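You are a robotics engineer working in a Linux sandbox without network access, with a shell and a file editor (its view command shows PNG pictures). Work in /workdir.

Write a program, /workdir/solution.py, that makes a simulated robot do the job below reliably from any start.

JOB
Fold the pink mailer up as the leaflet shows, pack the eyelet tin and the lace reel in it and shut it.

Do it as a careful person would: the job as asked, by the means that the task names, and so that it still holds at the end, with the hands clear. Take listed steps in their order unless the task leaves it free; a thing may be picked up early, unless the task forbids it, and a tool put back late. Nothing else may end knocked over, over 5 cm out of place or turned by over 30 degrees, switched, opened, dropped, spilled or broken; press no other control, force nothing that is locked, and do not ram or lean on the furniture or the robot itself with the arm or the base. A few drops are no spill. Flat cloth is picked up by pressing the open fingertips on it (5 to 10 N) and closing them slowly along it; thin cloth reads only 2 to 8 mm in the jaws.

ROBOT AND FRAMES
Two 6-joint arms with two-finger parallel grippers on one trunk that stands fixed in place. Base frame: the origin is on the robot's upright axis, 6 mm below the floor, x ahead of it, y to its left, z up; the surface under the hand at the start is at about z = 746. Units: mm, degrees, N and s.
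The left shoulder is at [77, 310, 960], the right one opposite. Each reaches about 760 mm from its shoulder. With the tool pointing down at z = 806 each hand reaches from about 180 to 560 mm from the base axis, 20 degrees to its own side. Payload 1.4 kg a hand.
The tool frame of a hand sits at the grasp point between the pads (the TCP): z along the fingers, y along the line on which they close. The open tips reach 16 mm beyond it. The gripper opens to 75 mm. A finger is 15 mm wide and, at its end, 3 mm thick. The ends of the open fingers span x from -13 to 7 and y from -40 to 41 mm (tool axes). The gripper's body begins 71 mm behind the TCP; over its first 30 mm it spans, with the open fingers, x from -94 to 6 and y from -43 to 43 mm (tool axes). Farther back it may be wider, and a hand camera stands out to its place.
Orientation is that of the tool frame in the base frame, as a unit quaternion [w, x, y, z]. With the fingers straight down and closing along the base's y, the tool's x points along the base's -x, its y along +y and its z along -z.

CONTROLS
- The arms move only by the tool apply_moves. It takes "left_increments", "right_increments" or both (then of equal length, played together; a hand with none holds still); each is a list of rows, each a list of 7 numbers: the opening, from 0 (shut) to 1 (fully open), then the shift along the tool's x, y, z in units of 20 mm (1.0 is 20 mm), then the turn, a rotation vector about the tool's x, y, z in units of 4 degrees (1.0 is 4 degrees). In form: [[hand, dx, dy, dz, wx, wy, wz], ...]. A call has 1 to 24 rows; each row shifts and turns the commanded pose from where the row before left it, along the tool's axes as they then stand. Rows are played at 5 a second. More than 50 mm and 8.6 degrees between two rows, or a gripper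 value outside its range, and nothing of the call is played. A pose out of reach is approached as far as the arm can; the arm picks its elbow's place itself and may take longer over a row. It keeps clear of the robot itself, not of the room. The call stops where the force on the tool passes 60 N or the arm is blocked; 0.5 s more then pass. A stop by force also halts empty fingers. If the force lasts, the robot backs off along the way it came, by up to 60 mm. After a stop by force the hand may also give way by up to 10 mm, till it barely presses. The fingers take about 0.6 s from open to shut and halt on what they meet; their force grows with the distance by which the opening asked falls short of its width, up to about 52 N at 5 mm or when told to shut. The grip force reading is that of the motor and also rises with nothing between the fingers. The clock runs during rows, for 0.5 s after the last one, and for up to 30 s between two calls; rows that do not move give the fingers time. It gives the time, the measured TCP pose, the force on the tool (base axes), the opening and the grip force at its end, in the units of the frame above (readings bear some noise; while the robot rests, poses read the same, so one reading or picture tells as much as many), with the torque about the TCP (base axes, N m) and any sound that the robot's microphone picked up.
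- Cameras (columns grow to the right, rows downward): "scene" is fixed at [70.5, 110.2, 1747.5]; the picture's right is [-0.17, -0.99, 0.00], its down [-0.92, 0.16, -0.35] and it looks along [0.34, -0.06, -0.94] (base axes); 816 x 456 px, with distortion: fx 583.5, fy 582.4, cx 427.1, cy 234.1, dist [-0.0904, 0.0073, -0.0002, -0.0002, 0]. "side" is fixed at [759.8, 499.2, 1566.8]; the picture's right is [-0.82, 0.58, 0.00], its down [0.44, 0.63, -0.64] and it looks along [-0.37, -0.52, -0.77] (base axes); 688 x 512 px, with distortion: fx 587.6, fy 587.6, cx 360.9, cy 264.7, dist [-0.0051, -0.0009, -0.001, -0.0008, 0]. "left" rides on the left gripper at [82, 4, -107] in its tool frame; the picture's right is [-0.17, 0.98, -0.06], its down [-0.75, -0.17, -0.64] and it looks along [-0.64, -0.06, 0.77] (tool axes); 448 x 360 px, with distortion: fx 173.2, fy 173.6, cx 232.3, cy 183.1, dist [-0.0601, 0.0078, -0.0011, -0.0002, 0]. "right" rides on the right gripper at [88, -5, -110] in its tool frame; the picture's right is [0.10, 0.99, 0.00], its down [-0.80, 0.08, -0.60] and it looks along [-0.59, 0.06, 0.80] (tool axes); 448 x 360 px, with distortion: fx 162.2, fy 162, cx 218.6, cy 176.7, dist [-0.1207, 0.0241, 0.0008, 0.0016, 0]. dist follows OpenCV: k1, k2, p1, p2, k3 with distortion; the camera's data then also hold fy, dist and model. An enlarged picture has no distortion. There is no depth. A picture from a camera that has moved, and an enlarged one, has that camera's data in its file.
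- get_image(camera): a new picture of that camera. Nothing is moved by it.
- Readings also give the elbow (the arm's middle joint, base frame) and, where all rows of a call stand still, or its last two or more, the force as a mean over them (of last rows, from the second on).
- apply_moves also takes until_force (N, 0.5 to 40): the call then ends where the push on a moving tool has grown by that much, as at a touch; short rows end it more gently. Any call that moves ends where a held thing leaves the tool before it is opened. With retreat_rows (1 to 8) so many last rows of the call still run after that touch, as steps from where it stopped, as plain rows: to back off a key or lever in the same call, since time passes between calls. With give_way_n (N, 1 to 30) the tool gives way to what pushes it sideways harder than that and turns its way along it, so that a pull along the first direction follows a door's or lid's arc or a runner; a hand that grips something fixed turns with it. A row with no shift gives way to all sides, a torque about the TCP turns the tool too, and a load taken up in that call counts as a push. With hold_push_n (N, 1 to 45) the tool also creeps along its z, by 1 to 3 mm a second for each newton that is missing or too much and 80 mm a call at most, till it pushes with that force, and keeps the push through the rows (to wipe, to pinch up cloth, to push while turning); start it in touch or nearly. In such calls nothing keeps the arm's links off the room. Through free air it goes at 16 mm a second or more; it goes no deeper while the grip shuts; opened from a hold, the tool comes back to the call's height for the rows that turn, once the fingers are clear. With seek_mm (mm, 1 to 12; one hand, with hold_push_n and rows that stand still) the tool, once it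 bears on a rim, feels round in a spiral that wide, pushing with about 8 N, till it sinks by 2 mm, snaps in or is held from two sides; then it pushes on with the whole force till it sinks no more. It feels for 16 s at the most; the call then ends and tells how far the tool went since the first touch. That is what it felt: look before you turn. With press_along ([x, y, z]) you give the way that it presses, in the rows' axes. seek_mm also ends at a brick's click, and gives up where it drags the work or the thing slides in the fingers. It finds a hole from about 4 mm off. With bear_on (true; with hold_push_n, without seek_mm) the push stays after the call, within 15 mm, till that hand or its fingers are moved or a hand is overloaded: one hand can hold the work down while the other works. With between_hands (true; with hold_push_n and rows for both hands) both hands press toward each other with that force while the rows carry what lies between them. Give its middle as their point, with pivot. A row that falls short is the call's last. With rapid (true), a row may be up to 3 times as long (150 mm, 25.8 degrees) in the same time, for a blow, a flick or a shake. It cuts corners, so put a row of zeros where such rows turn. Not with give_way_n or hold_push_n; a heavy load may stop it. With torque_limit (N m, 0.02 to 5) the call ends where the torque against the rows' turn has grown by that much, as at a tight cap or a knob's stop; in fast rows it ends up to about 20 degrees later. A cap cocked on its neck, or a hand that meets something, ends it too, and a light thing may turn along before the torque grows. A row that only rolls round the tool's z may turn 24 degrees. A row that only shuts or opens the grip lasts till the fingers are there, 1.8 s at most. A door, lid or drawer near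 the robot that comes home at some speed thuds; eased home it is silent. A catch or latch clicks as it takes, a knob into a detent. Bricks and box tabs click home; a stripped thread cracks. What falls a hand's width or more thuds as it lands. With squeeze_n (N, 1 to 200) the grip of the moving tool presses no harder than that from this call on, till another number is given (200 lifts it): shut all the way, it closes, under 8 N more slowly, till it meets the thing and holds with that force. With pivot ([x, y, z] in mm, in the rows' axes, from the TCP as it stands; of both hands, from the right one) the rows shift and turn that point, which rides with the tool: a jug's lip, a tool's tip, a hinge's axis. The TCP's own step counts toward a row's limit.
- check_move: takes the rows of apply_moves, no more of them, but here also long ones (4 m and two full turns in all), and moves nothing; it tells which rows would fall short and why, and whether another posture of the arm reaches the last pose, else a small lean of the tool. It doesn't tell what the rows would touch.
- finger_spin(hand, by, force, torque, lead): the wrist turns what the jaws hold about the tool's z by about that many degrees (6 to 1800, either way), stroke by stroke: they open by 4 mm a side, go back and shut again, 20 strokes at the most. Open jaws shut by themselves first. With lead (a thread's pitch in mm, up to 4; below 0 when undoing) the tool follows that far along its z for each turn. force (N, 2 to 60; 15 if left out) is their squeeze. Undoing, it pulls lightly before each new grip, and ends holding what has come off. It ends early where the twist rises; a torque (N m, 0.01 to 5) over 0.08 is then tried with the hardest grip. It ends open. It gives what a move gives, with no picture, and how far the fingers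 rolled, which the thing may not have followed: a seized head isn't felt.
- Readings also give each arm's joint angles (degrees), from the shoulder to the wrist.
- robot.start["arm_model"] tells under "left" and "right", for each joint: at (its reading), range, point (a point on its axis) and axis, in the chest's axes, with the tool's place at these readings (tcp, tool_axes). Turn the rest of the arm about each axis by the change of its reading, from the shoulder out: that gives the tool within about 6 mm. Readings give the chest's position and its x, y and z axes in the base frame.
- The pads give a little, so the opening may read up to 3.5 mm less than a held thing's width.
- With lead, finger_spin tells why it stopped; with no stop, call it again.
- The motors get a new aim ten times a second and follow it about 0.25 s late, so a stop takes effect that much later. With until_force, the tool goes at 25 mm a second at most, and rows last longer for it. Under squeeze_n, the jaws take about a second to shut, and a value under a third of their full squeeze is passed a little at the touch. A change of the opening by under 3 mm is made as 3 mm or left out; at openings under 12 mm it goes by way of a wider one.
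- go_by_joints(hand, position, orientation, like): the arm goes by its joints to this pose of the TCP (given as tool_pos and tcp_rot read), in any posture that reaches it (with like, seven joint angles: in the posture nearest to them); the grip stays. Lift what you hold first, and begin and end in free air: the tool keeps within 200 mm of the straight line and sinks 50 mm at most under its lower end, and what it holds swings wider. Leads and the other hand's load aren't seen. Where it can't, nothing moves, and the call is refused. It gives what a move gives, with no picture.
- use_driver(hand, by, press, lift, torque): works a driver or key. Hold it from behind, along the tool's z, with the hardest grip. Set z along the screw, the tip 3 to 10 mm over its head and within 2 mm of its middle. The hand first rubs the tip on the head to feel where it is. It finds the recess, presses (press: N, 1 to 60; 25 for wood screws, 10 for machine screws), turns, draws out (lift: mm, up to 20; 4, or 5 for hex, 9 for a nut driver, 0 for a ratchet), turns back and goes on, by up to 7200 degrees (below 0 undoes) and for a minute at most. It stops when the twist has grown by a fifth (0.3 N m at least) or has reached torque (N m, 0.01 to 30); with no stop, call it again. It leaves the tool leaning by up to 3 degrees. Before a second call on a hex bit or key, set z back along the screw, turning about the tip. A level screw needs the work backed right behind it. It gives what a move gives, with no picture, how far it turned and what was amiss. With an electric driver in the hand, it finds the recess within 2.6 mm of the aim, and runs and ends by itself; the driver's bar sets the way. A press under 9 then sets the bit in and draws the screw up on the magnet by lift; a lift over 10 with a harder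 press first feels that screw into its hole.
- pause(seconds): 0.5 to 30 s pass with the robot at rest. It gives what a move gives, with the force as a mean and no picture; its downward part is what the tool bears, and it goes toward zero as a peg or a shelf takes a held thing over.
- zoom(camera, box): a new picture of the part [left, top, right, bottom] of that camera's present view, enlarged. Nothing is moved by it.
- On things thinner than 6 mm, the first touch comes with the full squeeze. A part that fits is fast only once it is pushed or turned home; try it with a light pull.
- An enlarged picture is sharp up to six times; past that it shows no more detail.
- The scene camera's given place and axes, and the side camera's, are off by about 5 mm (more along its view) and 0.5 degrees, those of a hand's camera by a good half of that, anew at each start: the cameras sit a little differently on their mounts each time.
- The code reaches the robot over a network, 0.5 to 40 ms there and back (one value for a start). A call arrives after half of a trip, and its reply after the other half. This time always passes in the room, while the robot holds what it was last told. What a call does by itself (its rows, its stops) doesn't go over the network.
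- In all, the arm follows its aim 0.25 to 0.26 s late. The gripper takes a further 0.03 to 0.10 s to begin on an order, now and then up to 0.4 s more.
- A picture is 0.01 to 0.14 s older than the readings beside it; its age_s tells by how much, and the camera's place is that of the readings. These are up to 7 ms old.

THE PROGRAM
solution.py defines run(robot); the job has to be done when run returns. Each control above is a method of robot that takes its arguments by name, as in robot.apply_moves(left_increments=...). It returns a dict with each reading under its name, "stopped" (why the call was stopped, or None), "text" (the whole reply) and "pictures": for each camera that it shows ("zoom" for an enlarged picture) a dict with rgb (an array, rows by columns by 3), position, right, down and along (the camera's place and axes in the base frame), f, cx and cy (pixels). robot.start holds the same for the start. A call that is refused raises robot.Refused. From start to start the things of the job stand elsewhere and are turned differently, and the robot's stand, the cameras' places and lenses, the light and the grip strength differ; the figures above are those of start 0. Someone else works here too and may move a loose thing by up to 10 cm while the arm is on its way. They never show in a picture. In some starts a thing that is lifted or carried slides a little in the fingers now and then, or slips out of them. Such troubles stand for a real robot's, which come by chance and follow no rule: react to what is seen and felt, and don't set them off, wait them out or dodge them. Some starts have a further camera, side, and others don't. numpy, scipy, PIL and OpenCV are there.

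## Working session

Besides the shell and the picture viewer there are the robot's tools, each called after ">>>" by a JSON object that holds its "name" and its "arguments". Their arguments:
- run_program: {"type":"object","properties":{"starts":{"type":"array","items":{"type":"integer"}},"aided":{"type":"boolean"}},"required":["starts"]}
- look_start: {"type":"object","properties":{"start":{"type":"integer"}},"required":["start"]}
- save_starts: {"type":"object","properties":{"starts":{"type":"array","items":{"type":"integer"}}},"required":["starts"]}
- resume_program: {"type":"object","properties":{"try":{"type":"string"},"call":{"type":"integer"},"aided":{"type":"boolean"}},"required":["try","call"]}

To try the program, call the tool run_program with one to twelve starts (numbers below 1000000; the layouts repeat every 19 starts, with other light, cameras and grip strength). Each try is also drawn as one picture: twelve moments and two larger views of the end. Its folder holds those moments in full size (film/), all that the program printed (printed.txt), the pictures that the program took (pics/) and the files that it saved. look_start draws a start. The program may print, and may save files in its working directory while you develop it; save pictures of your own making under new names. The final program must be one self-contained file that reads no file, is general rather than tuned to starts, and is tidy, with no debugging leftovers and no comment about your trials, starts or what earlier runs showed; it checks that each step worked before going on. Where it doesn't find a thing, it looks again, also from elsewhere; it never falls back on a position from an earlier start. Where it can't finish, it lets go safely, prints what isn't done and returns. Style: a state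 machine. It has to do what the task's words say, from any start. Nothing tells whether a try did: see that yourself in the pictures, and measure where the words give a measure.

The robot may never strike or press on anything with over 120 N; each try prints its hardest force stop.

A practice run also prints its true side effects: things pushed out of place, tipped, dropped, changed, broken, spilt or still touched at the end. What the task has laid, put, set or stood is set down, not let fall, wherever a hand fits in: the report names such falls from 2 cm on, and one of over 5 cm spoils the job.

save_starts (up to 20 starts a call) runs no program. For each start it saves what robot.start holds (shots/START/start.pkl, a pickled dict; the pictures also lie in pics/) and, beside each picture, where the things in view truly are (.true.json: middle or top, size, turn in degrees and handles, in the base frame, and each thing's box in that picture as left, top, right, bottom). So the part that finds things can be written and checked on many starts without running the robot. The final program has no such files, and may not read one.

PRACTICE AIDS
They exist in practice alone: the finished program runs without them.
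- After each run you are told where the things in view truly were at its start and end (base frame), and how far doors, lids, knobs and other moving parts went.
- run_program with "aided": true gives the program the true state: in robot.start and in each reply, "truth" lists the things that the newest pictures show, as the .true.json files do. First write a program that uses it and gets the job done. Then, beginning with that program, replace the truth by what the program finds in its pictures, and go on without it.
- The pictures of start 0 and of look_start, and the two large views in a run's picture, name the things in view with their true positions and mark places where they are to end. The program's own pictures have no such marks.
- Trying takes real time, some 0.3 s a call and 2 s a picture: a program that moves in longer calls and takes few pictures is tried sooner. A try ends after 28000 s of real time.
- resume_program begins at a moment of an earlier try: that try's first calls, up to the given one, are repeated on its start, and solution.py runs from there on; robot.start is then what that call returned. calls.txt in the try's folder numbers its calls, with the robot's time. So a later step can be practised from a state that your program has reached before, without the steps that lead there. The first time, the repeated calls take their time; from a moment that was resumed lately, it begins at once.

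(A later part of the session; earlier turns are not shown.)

```bash
cd /workdir && wc -l src/*.py && cat mk.sh
```

```text
   132 src/a_kin.py
    64 src/b_card.py
   142 src/c_see.py
   136 src/c_tfit.py
   114 src/c_utable.py
   236 src/d_arm.py
    77 src/e_cal.py
   161 src/g_job.py
   497 src/h_fold.py
   387 src/i_room.py
   148 src/j_lid.py
   168 src/z_run.py
  2262 total
# usage: mk.sh "<cfg dict>" [mark.pkl] [extra.py]
cd /workdir; python3 - "$1" "$2" > /tmp/res.py <<'PY'
import sys
print('\nCFG=dict(%s)'%sys.argv[1]); print('RESUME=',[open(f if 'pkl' in f else 'runs/%s_start%s/mark_%03d.pkl'%(*f.split(':')[:2],int(f.split(':')[2])),'rb').read() for f in sys.argv[2].split()])
PY
cat src/*.py /tmp/res.py dbg/dbg.py $3 > solution.py; [ "$N" = 0 ] || python3 tools/mock2.py 2>&1 | grep -v '\^\^' | tail -${N:-25}; date
```

```bash
cd /workdir && cat src/z_run.py src/i_room.py
```

```text
# ---------------------------------------------------------------- the state machine

# What a state does, how to tell that it is done, the creases that it moves, how often it is tried,
# for how many states from this one on the mailer's place is chosen, and whether the work can go on without it.
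State = namedtuple('State', 'act done moves tries plans optional', defaults=((), 4, 1, False))


def at_least(**least):
    return lambda job: all(job.angles[name] >= angle for name, angle in least.items())


def either(*tests):
    return lambda job: any(test(job) for test in tests)


def side_states(hand):
    """The states that fold one side of the mailer, with the hand of that side."""
    def by_hand(act):
        return lambda job: act(job, job.body.arms[hand])

    def folded(panel, angle, or_else):
        return either(at_least(**{f'{hand} {panel}': angle}), or_else), [f'{hand} {panel}']

    def creased(job):
        return job.angles[wall[1]] + job.angles[wall[2]] >= (25 if job.angles[wall[0]] >= 35 else 75)

    wall = [f'{hand} {panel}' for panel in ('outer', 'top', 'inner')]
    locked = at_least(**{wall[0]: 82})
    return {
        'back ear': State(by_hand(fold_back_ear), *folded('back ear', 75, at_least(back=20)), 6, 3),
        'front ear': State(by_hand(fold_front_ear), *folded('front ear', 62, creased)),
        'outer wall': State(by_hand(lift_side_wall), either(creased, locked), wall),
        'inner wall': State(by_hand(lock_side_wall), locked, wall + ['back'], 5),
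        'tab': State(by_hand(press_tab_home), lambda job: hand in job.clicked, ['back'], 1, optional=True),
        'wing': State(by_hand(fold_wing), *folded('wing', 84, at_least(flap=25))),
    }


def packing(name):
    return State(lambda job: pack(job, name), lambda job: name in job.packed, tries=7, plans=0)


SHUT = at_least(lid=74, flap=72)
LEFT, RIGHT = side_states('left'), side_states('right')
STATES = {
    'find the blank': State(survey, lambda job: job.mailer is not None, plans=0),
    'make out how the mailer lies': State(lambda job: job.body.pause(2), lambda job: job.match > GOOD_MATCH,
                                          ['base', 'front', 'back', 'lid', 'left outer', 'right outer'], 3, 0),
    'fold a first ear': State(fold_first_ear, either(LEFT['back ear'].done, RIGHT['back ear'].done),
                              ['left back ear', 'right back ear'], 8),
    'fold the left back ear': LEFT['back ear'],
    'fold the right back ear': RIGHT['back ear'],
    'set the base down': State(set_base_down, lambda job: job.angles['base'] < 10, ['base'], 6, 0),
    'raise the back wall': State(raise_back_wall, either(at_least(back=30), at_least(front=65)), ['back'], 6),
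    'lift the front wall': State(raise_front_wall, at_least(front=30), ['base', 'front', 'back']),
    'steady the back wall': State(raise_back_wall, either(at_least(back=43), at_least(front=65)), ['back'], 1, optional=True),
    'stand the front wall up': State(fold_front_wall, at_least(front=74), ['front'], plans=9),
    'fold the right front ear': RIGHT['front ear'],
    'fold the left front ear': LEFT['front ear'],
    'raise the left outer wall': LEFT['outer wall'],
    'lock the left inner wall': LEFT['inner wall'],
    'press the left tab home': LEFT['tab'],
    'raise the right outer wall': RIGHT['outer wall'],
    'lock the right inner wall': RIGHT['inner wall'],
    'press the right tab home': RIGHT['tab']._replace(tries=2),
    'press the left tab again': LEFT['tab']._replace(tries=2),
    'pack the eyelet tin': packing('eyelet tin'),
    'pack the lace reel': packing('lace reel'),
    'fold the left wing': LEFT['wing'],
    'fold the right wing': RIGHT['wing'],
    'stand the lid up': State(open_lid, either(lambda job: job.angles['lid'] < 34, SHUT), ['lid', 'flap'], 6),
    'crease the tuck flap': State(crease_flap, at_least(flap=33), ['flap']),
    'shut the lid': State(tuck_flap, SHUT, ['lid', 'flap'], 5),
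    'press the lid home': State(press_lid_home, at_least(lid=90), ['lid'], 1, optional=True),
}


def states_left(job):
    return [name for name, state in STATES.items()
            if not (state.done(job) or state.optional and job.tries[name] >= state.tries)]


def unless_done(state):
    return lambda job: state.done(job) or state.act(job)


def preparations(job, state):
    """The names and acts of what has to come before a state: finding things, moving them aside, shifting the mailer."""
    if job.mailer is not None and not all(job.things.values()):
        yield 'look for the things', seek_things
    if not state.plans:
        return
    coming = [STATES[name] for name in states_left(job)[:1 if job.failures else state.plans]]
    rehearsal = Rehearsal(job, *(unless_done(later) for later in coming for _ in range(2) if later.plans))
    spot, back = job.mailer, inverse(job.mailer)
    if handles(job) and (margin := rehearsal.margin()) < 4 + 3 * job.failures:
        better, better_margin = best_spot(job, rehearsal)
        spot = better if better_margin > margin + 3 else spot
    card = job.card()
    low = card[card[:, 2] < job.table.height + THING_HEIGHT + 6]
    zone = np.vstack([apply(spot @ back, rehearsal.low_points()), *(apply(pose @ back, low) for pose in way_to(job, spot, 8))])
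    for name, thing in job.loose_things().items():
        behind_lid = job.angles['back'] < 60 and abs(thing.place[1] - HOME[1]) < 170
        if behind_lid or np.linalg.norm((zone - thing.place)[:, :2], axis=1).min() < THING_RADIUS[name] + 4:
            yield f'move the {name} aside', lambda job, name=name: set_aside(job, name, np.vstack([zone, low]))
    if spot is not job.mailer:
        yield 'shift the mailer', lambda job: shift_mailer(job, spot)
    if job.angles['back'] < 8 and np.linalg.norm(job.mailer[:3, 3] - job.calibrated_at) > 70:
        yield 'calibrate anew', lambda job: calibrate(job, job.mailer)


def let_go(job):
    """Sets a held thing down and draws the open hands back and up, last the one that holds the mailer."""
    body, mishaps = job.body, contextlib.suppress(Trouble, job.robot.Refused)
    arms = sorted(body.arms.values(), key=lambda arm: (arm.holds(0.8, 5), -arm.force[2]))
    if job.held:
        with mishaps:
            body.forget_moves()
            put_back(job)
    for arm in arms:
        for _ in range(3):
            with mishaps:
                body.forget_moves()
                arm.to(point=TIP, grip=74 if arm.holds(5, 76) else 30, rows=4)
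                with mishaps:
                    arm.by(-50 * arm.goal[:3, 2] @ arm.work[:3, :3], pace=10)
                with mishaps:
                    arm.by((0, 25 * arm.sign, 70))
                body.play(squeeze_n=200)
                break


def perform(job, name, act, moves):
    """Carries an act out and looks at what came of it."""
    try:
        act(job)
        job.look(moves)
    except (Trouble, job.robot.Refused) as trouble:
        print(f'{name}: {trouble}')
        let_go(job)
        if job.mailer is not None:
            with contextlib.suppress(Trouble, job.robot.Refused):
                job.look(moves)


def work(job):
    """The machine's state is always the first one that the cameras don't show as done."""
    tries = job.tries
    while (left := states_left(job)) and tries[name := left[0]] < STATES[name].tries:
        state, job.failures = STATES[name], tries[name]
        for step, act in preparations(job, state):
            if tries[name, tries[name], step] < 3:
                tries[name, tries[name], step] += 1
                perform(job, step, act, ())
                break
        else:
            perform(job, name, state.act, state.moves)
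            tries[name] += 1
    if left:
        print('Not done: ' + ', '.join(left))
    else:
        print('The mailer is folded, packed and shut.', *(f'Its {hand} tab gave no click.' for hand in set(HANDS) - job.clicked))


def run(robot):
    work(Job(robot))


# ---------------------------------------------------------------- making room for a step

HOME = vec(390, -30)
AMPLE = 10
LEAST_ELBOW = 46
THING_RADIUS = {'lace reel': 27, 'eyelet tin': 38}
ON_TABLE = vec((-40, 60, 0), (-40, -60, 0), (40, 78, 0), (40, -78, 0))


class DryArm(Arm):
    """An arm that only notes where its moves end."""

    def __init__(self, arm):
        vars(self).update(vars(arm), queue=[], stop=None)

    def pose(self):
        return self.goal

    def holds(self, least, most):
        return True

    def add(self, goal, force, _):
        self.goal, self.force = goal, force
        self.queue.append(self.stop)

    def to(self, *where, **how):
        super().to(*where, **how)
        self.stop = self.queue[-1] = (self, self.goal, self.point, self.grip, self.force, self.work)


class Rehearsal(Job):
    """A step that is gone through without moving, to tell by how many millimetres it clears its limits."""

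    def __init__(self, job, *acts, avoid=()):
        vars(self).update(vars(job), body=self, angles=dict(job.angles), things=dict(job.things),
                          clicked=set(job.clicked), news='click')
        self.arms = {hand: DryArm(arm) for hand, arm in job.body.arms.items()}
        self.left, self.right = self.arms.values()
        self.avoid, self.stages, self.shapes = avoid, {}, {}
        for act in acts:
            act(self)
            self.stand_back(self.left, self.right)
            self.play()
        self.stages, self.shapes = list(self.stages.values()), np.unique(np.vstack(list(self.shapes.values())).round(), axis=0)

    def play(self, **_):
        paths = [arm.queue or [arm.stop] for arm in self.arms.values()]
        for row in range(max(map(len, paths))):
            stops = [stop for path in paths if (stop := path[min(row, len(path) - 1)])]
            self.stages[tuple(map(id, stops))] = stops
        self.shapes[(*self.angles.values(), *self.mailer.flat)] = self.card()
        self.left.queue, self.right.queue = [], []

    def stand_back(self, *arms):
        for arm in arms:
            arm.stop = None
            arm.queue.append(None)

    def pause(self, *_):
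        pass

    glance = pause

    def stage_margin(self, stops, motion):
        margins, real, commanded = [AMPLE], [], []
        for arm, goal, point, grip, force, work in stops:
            q, room = arm.joints_at(motion @ goal)
            read = arm.read_joints(q)[0]
            middles, radii = arm.balls(q)
            real.append((middles, radii))
            commanded.append(arm_balls(arm.hand, read + arm.yielding(read, point, force), grip))
            margins += [2 * room + 4, q[2] - LEAST_ELBOW, (self.table.gaps(middles) - radii).min() + 12,
                        chest_gap(commanded[-1]) - CHEST_ROOM - 4]
            if len(self.avoid):
                margins.append((cdist(middles, apply(work, self.avoid)).min(1) - radii).min())
        return min(margins + [arm_gap(*real) + 4, arm_gap(*commanded) + 7] if len(stops) == 2 else margins)

    def arm_margin(self, margin, floor, motion=np.eye(4)):
        """The least of a margin and those of the arms; the reckoning ends as soon as it is under the floor."""
        for index, stops in enumerate(list(self.stages)):
            if margin <= floor:
                break
            if (less := self.stage_margin(stops, motion)) < margin:
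                margin = less
                self.stages.insert(0, self.stages.pop(index))
        return margin

    def margin(self, floor=-np.inf, motion=np.eye(4)):
        """The margin of card and arms, with the mailer moved."""
        return self.arm_margin(min(self.table.gaps(apply(motion, self.shapes)).min() + 3,
                                   self.table.inset(apply(motion @ self.mailer, ON_TABLE)).min()), floor, motion)

    def low_points(self):
        """Points where card or a hand comes as low as the things' tops."""
        hands = [apply(goal, HAND_BALLS[:, :3]) + HAND_BALLS[:, 3:] * unit((x, y, -1))
                 for stops in self.stages for _, goal, *_ in stops for x in (-1, 1) for y in (-1, 1)]
        points = np.vstack([self.shapes, *hands])
        return points[points[:, 2] < self.table.height + THING_HEIGHT + 6]


def choose(options, cost, margin):
    """The option whose margin, less its cost, is greatest, and that margin."""
    best = (-np.inf, None, -np.inf)
    for option in sorted(options, key=cost):
        floor = best[0] + cost(option)
        if floor >= AMPLE:
            break
        if (value := min(margin(option, floor), AMPLE)) > floor:
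            best = (value - cost(option), option, value)
    return best[1:]


def raised_card(job):
    card = job.card()
    return card[card[:, 2] > job.table.height + 14]


def way_to(job, spot, count):
    return [blend(job.mailer, spot, share, vec(60, 0, 0)) for share in np.arange(1, count + 1) / count]


def best_spot(job, rehearsal):
    """The mailer's pose that suits a step best of those that it can be slid to, and its margin."""
    card, back = job.card(), inverse(job.mailer)
    now = min(job.table.gaps(card).min(), -2)

    def margin(spot, floor):
        value = rehearsal.margin(floor, spot @ back)
        for pose in way_to(job, spot, 6) if value > floor else ():
            value = min(value, job.table.gaps(apply(pose @ back, card)).min() - now + 15)
        return value

    spots = [frame(turn(yaw * EZ), (x, y, job.mailer[2, 3]))
             for x in range(260, 441, 10) for y in range(-210, 151, 20) for yaw in range(-35, 36, 5)]
    return choose(spots, lambda spot: np.linalg.norm(spot[:2, 3] - HOME) / 25 + 8 * abs(spot[1, 0]), margin)


def pull_blank(job, spot):
    """Draws the flat blank nearer, with the fingertips on the table behind its side walls."""
    arms = job.left, job.right
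    for arm in arms:
        arm.to((64, 170 * arm.sign, 90), across(arm, 30), CORNER, 0, pace=40)
        arm.to((64, 170 * arm.sign, 8))
    job.body.play()
    for arm in arms:
        arm.to((62, 170 * arm.sign, -2), force=-EZ, pace=3)
        arm.to((45, 170 * arm.sign, -3), force=(-3, 0, -6), pace=4)
    for pose in way_to(job, spot, 4):
        job.set_mailer(pose)
        for arm in arms:
            arm.to((45, 170 * arm.sign, -3), force=(-3, 0, -6), pace=7)
        job.body.play()
    for arm in arms:
        arm.to(arm.place() + 8 * EX, rows=2)
        let_up(arm)


def fold_first_ear(job):
    """Folds the back ear that is easier to reach where the blank lies, or first draws the blank nearer."""
    def cost(option):
        (_, hold, heading, back), pull = option
        return abs(hold[0] - 45) / 12 + abs(heading) / 20 + abs(back) / 4 + (pull and 5 + pull / 30)

    def margin(option, floor):
        spot = job.mailer @ frame(origin=-option[1] * EX)
        on_table = job.table.inset(apply(spot, ON_TABLE)).min() if option[1] else AMPLE
        return rehearsal(*option[0]).arm_margin(on_table, floor, spot @ inverse(job.mailer))

    @functools.cache
    def rehearsal(hand, *stance):
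        return Rehearsal(job, lambda dry: fold_back_ear(dry, dry.arms[hand], *stance))

    stances = itertools.product(HANDS, ((0, 50), (20, 50), (40, 65), (80, 60)), (0, -25, 25, -50, 50), (0, -10, 12))
    ((hand, *stance), pull), _ = choose(itertools.product(stances, (0, 40, 60, 80, 100, 130)), cost, margin)
    if pull:
        pull_blank(job, job.mailer @ frame(origin=-pull * EX))
    else:
        fold_back_ear(job, job.body.arms[hand], *stance)


def slide_mailer(job, spot, hand, lean):
    """Slides the mailer over the table by its front wall or, with the hand leaning back, by a back ear."""
    arm = job.body.arms[hand]
    if lean is None:
        hold_front_wall(job, arm)
    else:
        take_back_ear(job, arm, lean)
    arm.by(4 * EZ, rows=2)
    held = inverse(job.mailer) @ arm.goal
    for pose in way_to(job, spot, 4):
        job.set_mailer(pose)
        arm.to(apply(held, arm.point), held[:3, :3], pace=8, swing=2)
    arm.by(-3 * EZ, rows=2)
    job.body.play()
    leave_pinch(arm)


def handles(job):
    """The ways to take hold of the mailer."""
    if job.angles['front'] > 70:
        return [(hand, None) for hand in HANDS if job.angles['lid'] < 25 and not 20 < job.angles[hand + ' outer'] < 80]
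    return [(hand, lean) for hand in HANDS for lean in (0, 15, 30) if job.angles[hand + ' back ear'] > 70]


def shift_mailer(job, spot):
    handle, _ = choose(handles(job), lambda handle: (handle[1] or 0) / 15,
                       lambda handle, floor: Rehearsal(job, lambda dry: slide_mailer(dry, spot, *handle)).arm_margin(AMPLE, floor))
    slide_mailer(job, spot, *handle)


# ---------------------------------------------------------------- moving and packing the things

GRASP = vec(0, 0, 10)
PACK_LEAN = 35
Grasp = namedtuple('Grasp', 'hand heading lean width askew')


def shoulder_bearing(hand, place):
    return np.degrees(np.arctan2(place[1] - 300 * SIGN[hand], place[0] - 60))


def grasps(job, name, leans):
    """The ways to take a thing that are within reach. The tin squares itself up in jaws that are a little askew."""
    thing = job.things[name]
    for hand, lean, off in itertools.product(HANDS, leans, range(-180, 180, 10)):
        heading, askew, width = (thing.yaw + off + 180) % 360 - 180, 0, 49
        if 'tin' in name:
            askew, width = abs((off + 45) % 90 - 45), 42 if abs(cos(off)) > 0.7 else 60
        grasp, arm = Grasp(hand, heading, lean, width * thing.scale, askew), job.body.arms[hand]
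        rotation = turn(heading * EZ) @ across(arm, lean)
        if askew <= (20 if width < 50 else 0) and abs(heading - shoulder_bearing(hand, thing.place)) < 100:
            if arm.joints_at(frame(rotation, thing.place + 10 * EZ - rotation @ GRASP))[1] > -8:
                yield grasp


def awkwardness(grasp, place):
    return (abs(grasp.heading - shoulder_bearing(grasp.hand, place)) / 40 + grasp.askew / 5 + abs(grasp.lean - 30) / 10
            + 4 * (grasp.width > 55) - SIGN[grasp.hand] * place[1] / 100)


def over(arm, place, heading, lean, height, **how):
    """Queues bringing the jaws to a thing's place on the table, or so much higher."""
    arm.work = np.eye(4)
    low = 1.5 + (CORNER - GRASP) @ vec(sin(lean), 0, cos(lean))
    arm.to(place + (low + height) * EZ, turn(heading * EZ) @ across(arm, lean), GRASP, **how)


def carry_low(job, name, grasp, place, heading):
    """Queues carrying a thing close over the table."""
    arm, start = job.body.arms[grasp.hand], job.things[name].place
    way = np.linspace(start, place, 30)
    gaps = [np.linalg.norm(way - thing.place, axis=1) - 35 for other, thing in job.loose_things().items() if other != name]
    height = np.interp(np.min([job.table.gaps(way), *gaps]), (-30, -10, 35, 36), (48, 30, 30, 14))
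    for share in np.linspace(0, 1, 5):
        over(arm, start + share * (place - start), grasp.heading + share * (heading - grasp.heading), grasp.lean, height, pace=20)


def fetch_margin(job, name, grasp, place, heading, floor):
    def act(dry):
        for height in (60, 0):
            over(dry.arms[grasp.hand], job.things[name].place, grasp.heading, grasp.lean, height, grip=74)
        carry_low(dry, name, grasp, place, heading)

    fingers = job.things[name].place + np.outer((-42, 42), turn(grasp.heading * EZ) @ EY)
    return Rehearsal(job, act, avoid=raised_card(job)).arm_margin(job.table.gaps(fingers).min() + 8, floor)


def pick_up(job, name, grasp):
    """Looks at the thing once more from over it, and takes it."""
    body, arm, thing = job.body, job.body.arms[grasp.hand], job.things[name]
    park(body, job.other(arm))
    over(arm, thing.place, grasp.heading, grasp.lean, 60, grip=74, pace=40)
    arm.to()
    body.play(squeeze_n=200)
    near = find_thing(job.hand_view(arm), job.table, name, thing.place, 90)
    if near.match < FAIR_MATCH or np.linalg.norm(near.place - thing.place) > 15:
        job.things[name] = None
        raise Trouble(f'the {name} is no longer where it lay')
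    job.things[name] = near
    over(arm, near.place, grasp.heading, grasp.lean, 24)
    body.play()
    over(arm, near.place + arm.lag() / 2, grasp.heading, grasp.lean, 0, pace=8)
    arm.to(grip=0, rows=7)
    body.play(squeeze_n=18)
    if not arm.holds(grasp.width - 9, grasp.width + 7):
        raise Trouble(f'the {arm.hand} fingers missed the {name}')
    job.held = name, grasp


def carry_out(job, name, grasp):
    """Plays the queued moves of a hand that holds a thing."""
    job.body.play(loaded=True)
    if not job.body.arms[grasp.hand].holds(grasp.width - 10, grasp.width + 8):
        raise Trouble(f'the {name} has slipped')


def put_down(job, name, grasp, place, heading):
    """Sets the held thing down on the table below it."""
    arm = job.body.arms[grasp.hand]
    over(arm, place, heading, grasp.lean, 0, pace=7)
    carry_out(job, name, grasp)
    job.held = None
    arm.to(grip=74, rows=4)
    arm.by(60 * EZ)


def put_back(job):
    """Brings a thing that is still in the fingers back to where it lay."""
    (name, grasp), job.held = job.held, None
    arm, place = job.body.arms[grasp.hand], job.things[name].place
    carry_out(job, name, grasp)
    arm.by((job.table.height + 100 - apply(arm.goal, GRASP)[2]) * EZ)
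    over(arm, place, grasp.heading, grasp.lean, 90)
    put_down(job, name, grasp, place, grasp.heading)
    job.body.play()


def side_places(job, name, hand, zone):
    """A few places for a thing on one side of the mailer, and the worth of each."""
    start, s = job.things[name].place, SIGN[hand]
    places = vec(*itertools.product(range(280, 651, 10), HOME[1] + s * np.arange(190, 461, 10), [start[2]]))
    zone = np.vstack([zone, *(DOT_POINTS + (*HOME + (x, 0), start[2]) for x in (-30, 30))])
    room = np.min([job.table.gaps(places) - 45, job.table.inset(places) - 45, cdist(places, zone).min(1) - 50,
                   *(np.linalg.norm(places - thing.place, axis=1) - 100
                     for other, thing in job.loose_things().items() if other != name)], 0)
    far = np.linalg.norm(places[:, :2] - HOME - (110, 260 * s), axis=1) + 0.3 * np.linalg.norm(places - start, axis=1)
    worth = np.minimum(room, AMPLE) - far / 25
    for _ in range(4):
        place = places[worth.argmax()]
        yield place, worth.max() + min(job.table.gaps(np.linspace(start, place, 30)).min() + 30, 0)
        worth[np.linalg.norm(places - place, axis=1) < 50] = -1e3


def set_aside(job, name, zone):
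    """Puts a thing where it is clear of these points and easy to take."""
    places = {hand: list(side_places(job, name, hand, zone)) for hand in HANDS}
    ways = [(grasp, place, shoulder_bearing(grasp.hand, place) - 45 * SIGN[grasp.hand] * (grasp.width > 55), worth)
            for grasp in grasps(job, name, (10, 20, 30, 38, 45)) for place, worth in places[grasp.hand]]
    if not ways:
        raise Trouble(f'the {name} is out of reach')
    (grasp, place, heading, _), _ = choose(ways, lambda way: awkwardness(way[0], job.things[name].place) - way[3] + AMPLE,
                                           lambda way, floor: fetch_margin(job, name, *way[:3], floor))
    pick_up(job, name, grasp)
    carry_low(job, name, grasp, place, heading)
    put_down(job, name, grasp, place, heading)
    job.things[name] = job.things[name]._replace(place=place, yaw=heading + 90 * (grasp.width > 55))
    job.moved_aside.add(name)


def pack_grasp(job, name, tray):
    """The best grasp from which a thing can go straight into a tray at this pose, and its margin."""
    place = job.things[name].place
    return choose([grasp for grasp in grasps(job, name, [PACK_LEAN]) if grasp.width < 55 or 'reel' in name],
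                  lambda grasp: awkwardness(grasp, place),
                  lambda grasp, floor: fetch_margin(job, name, grasp, *beside(tray, grasp.hand), floor))


def beside(tray, hand):
    return apply(tray, (-5, 185 * SIGN[hand], -CARD / 2)), turn_of(tray[:3, :3])[2]


def pack(job, name):
    """Lowers a thing into the free half of the tray. The hand leans toward the middle to stay clear of the wall."""
    grasp, margin = pack_grasp(job, name, job.mailer)
    if grasp is None or margin < -3 and name not in job.moved_aside:
        set_aside(job, name, job.card())
        return
    arm = job.body.arms[grasp.hand]
    side = -np.sign(sum(job.packed.values())) or arm.sign
    pick_up(job, name, grasp)
    carry_low(job, name, grasp, *beside(job.mailer, grasp.hand))
    carry_out(job, name, grasp)
    arm.work, y = job.mailer, side * (52 - arm.width / 2)
    arm.to((-5, 140 * arm.sign, 92))
    arm.to((0, y, 90), across(arm, PACK_LEAN, -8 * side * arm.sign))
    arm.to((2, y, 45), pace=15)
    carry_out(job, name, grasp)
    arm.to(vec(2, y, 19) + arm.lag() / 2, pace=7)
    carry_out(job, name, grasp)
    job.held = None
    arm.to(grip=arm.width + 7, rows=4)
    arm.by(25 * EZ, pace=8)
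    arm.to((-5, y, 95))
    arm.to((-15, 200 * arm.sign, 105), across(arm, PACK_LEAN))
    job.packed[name] = y
```

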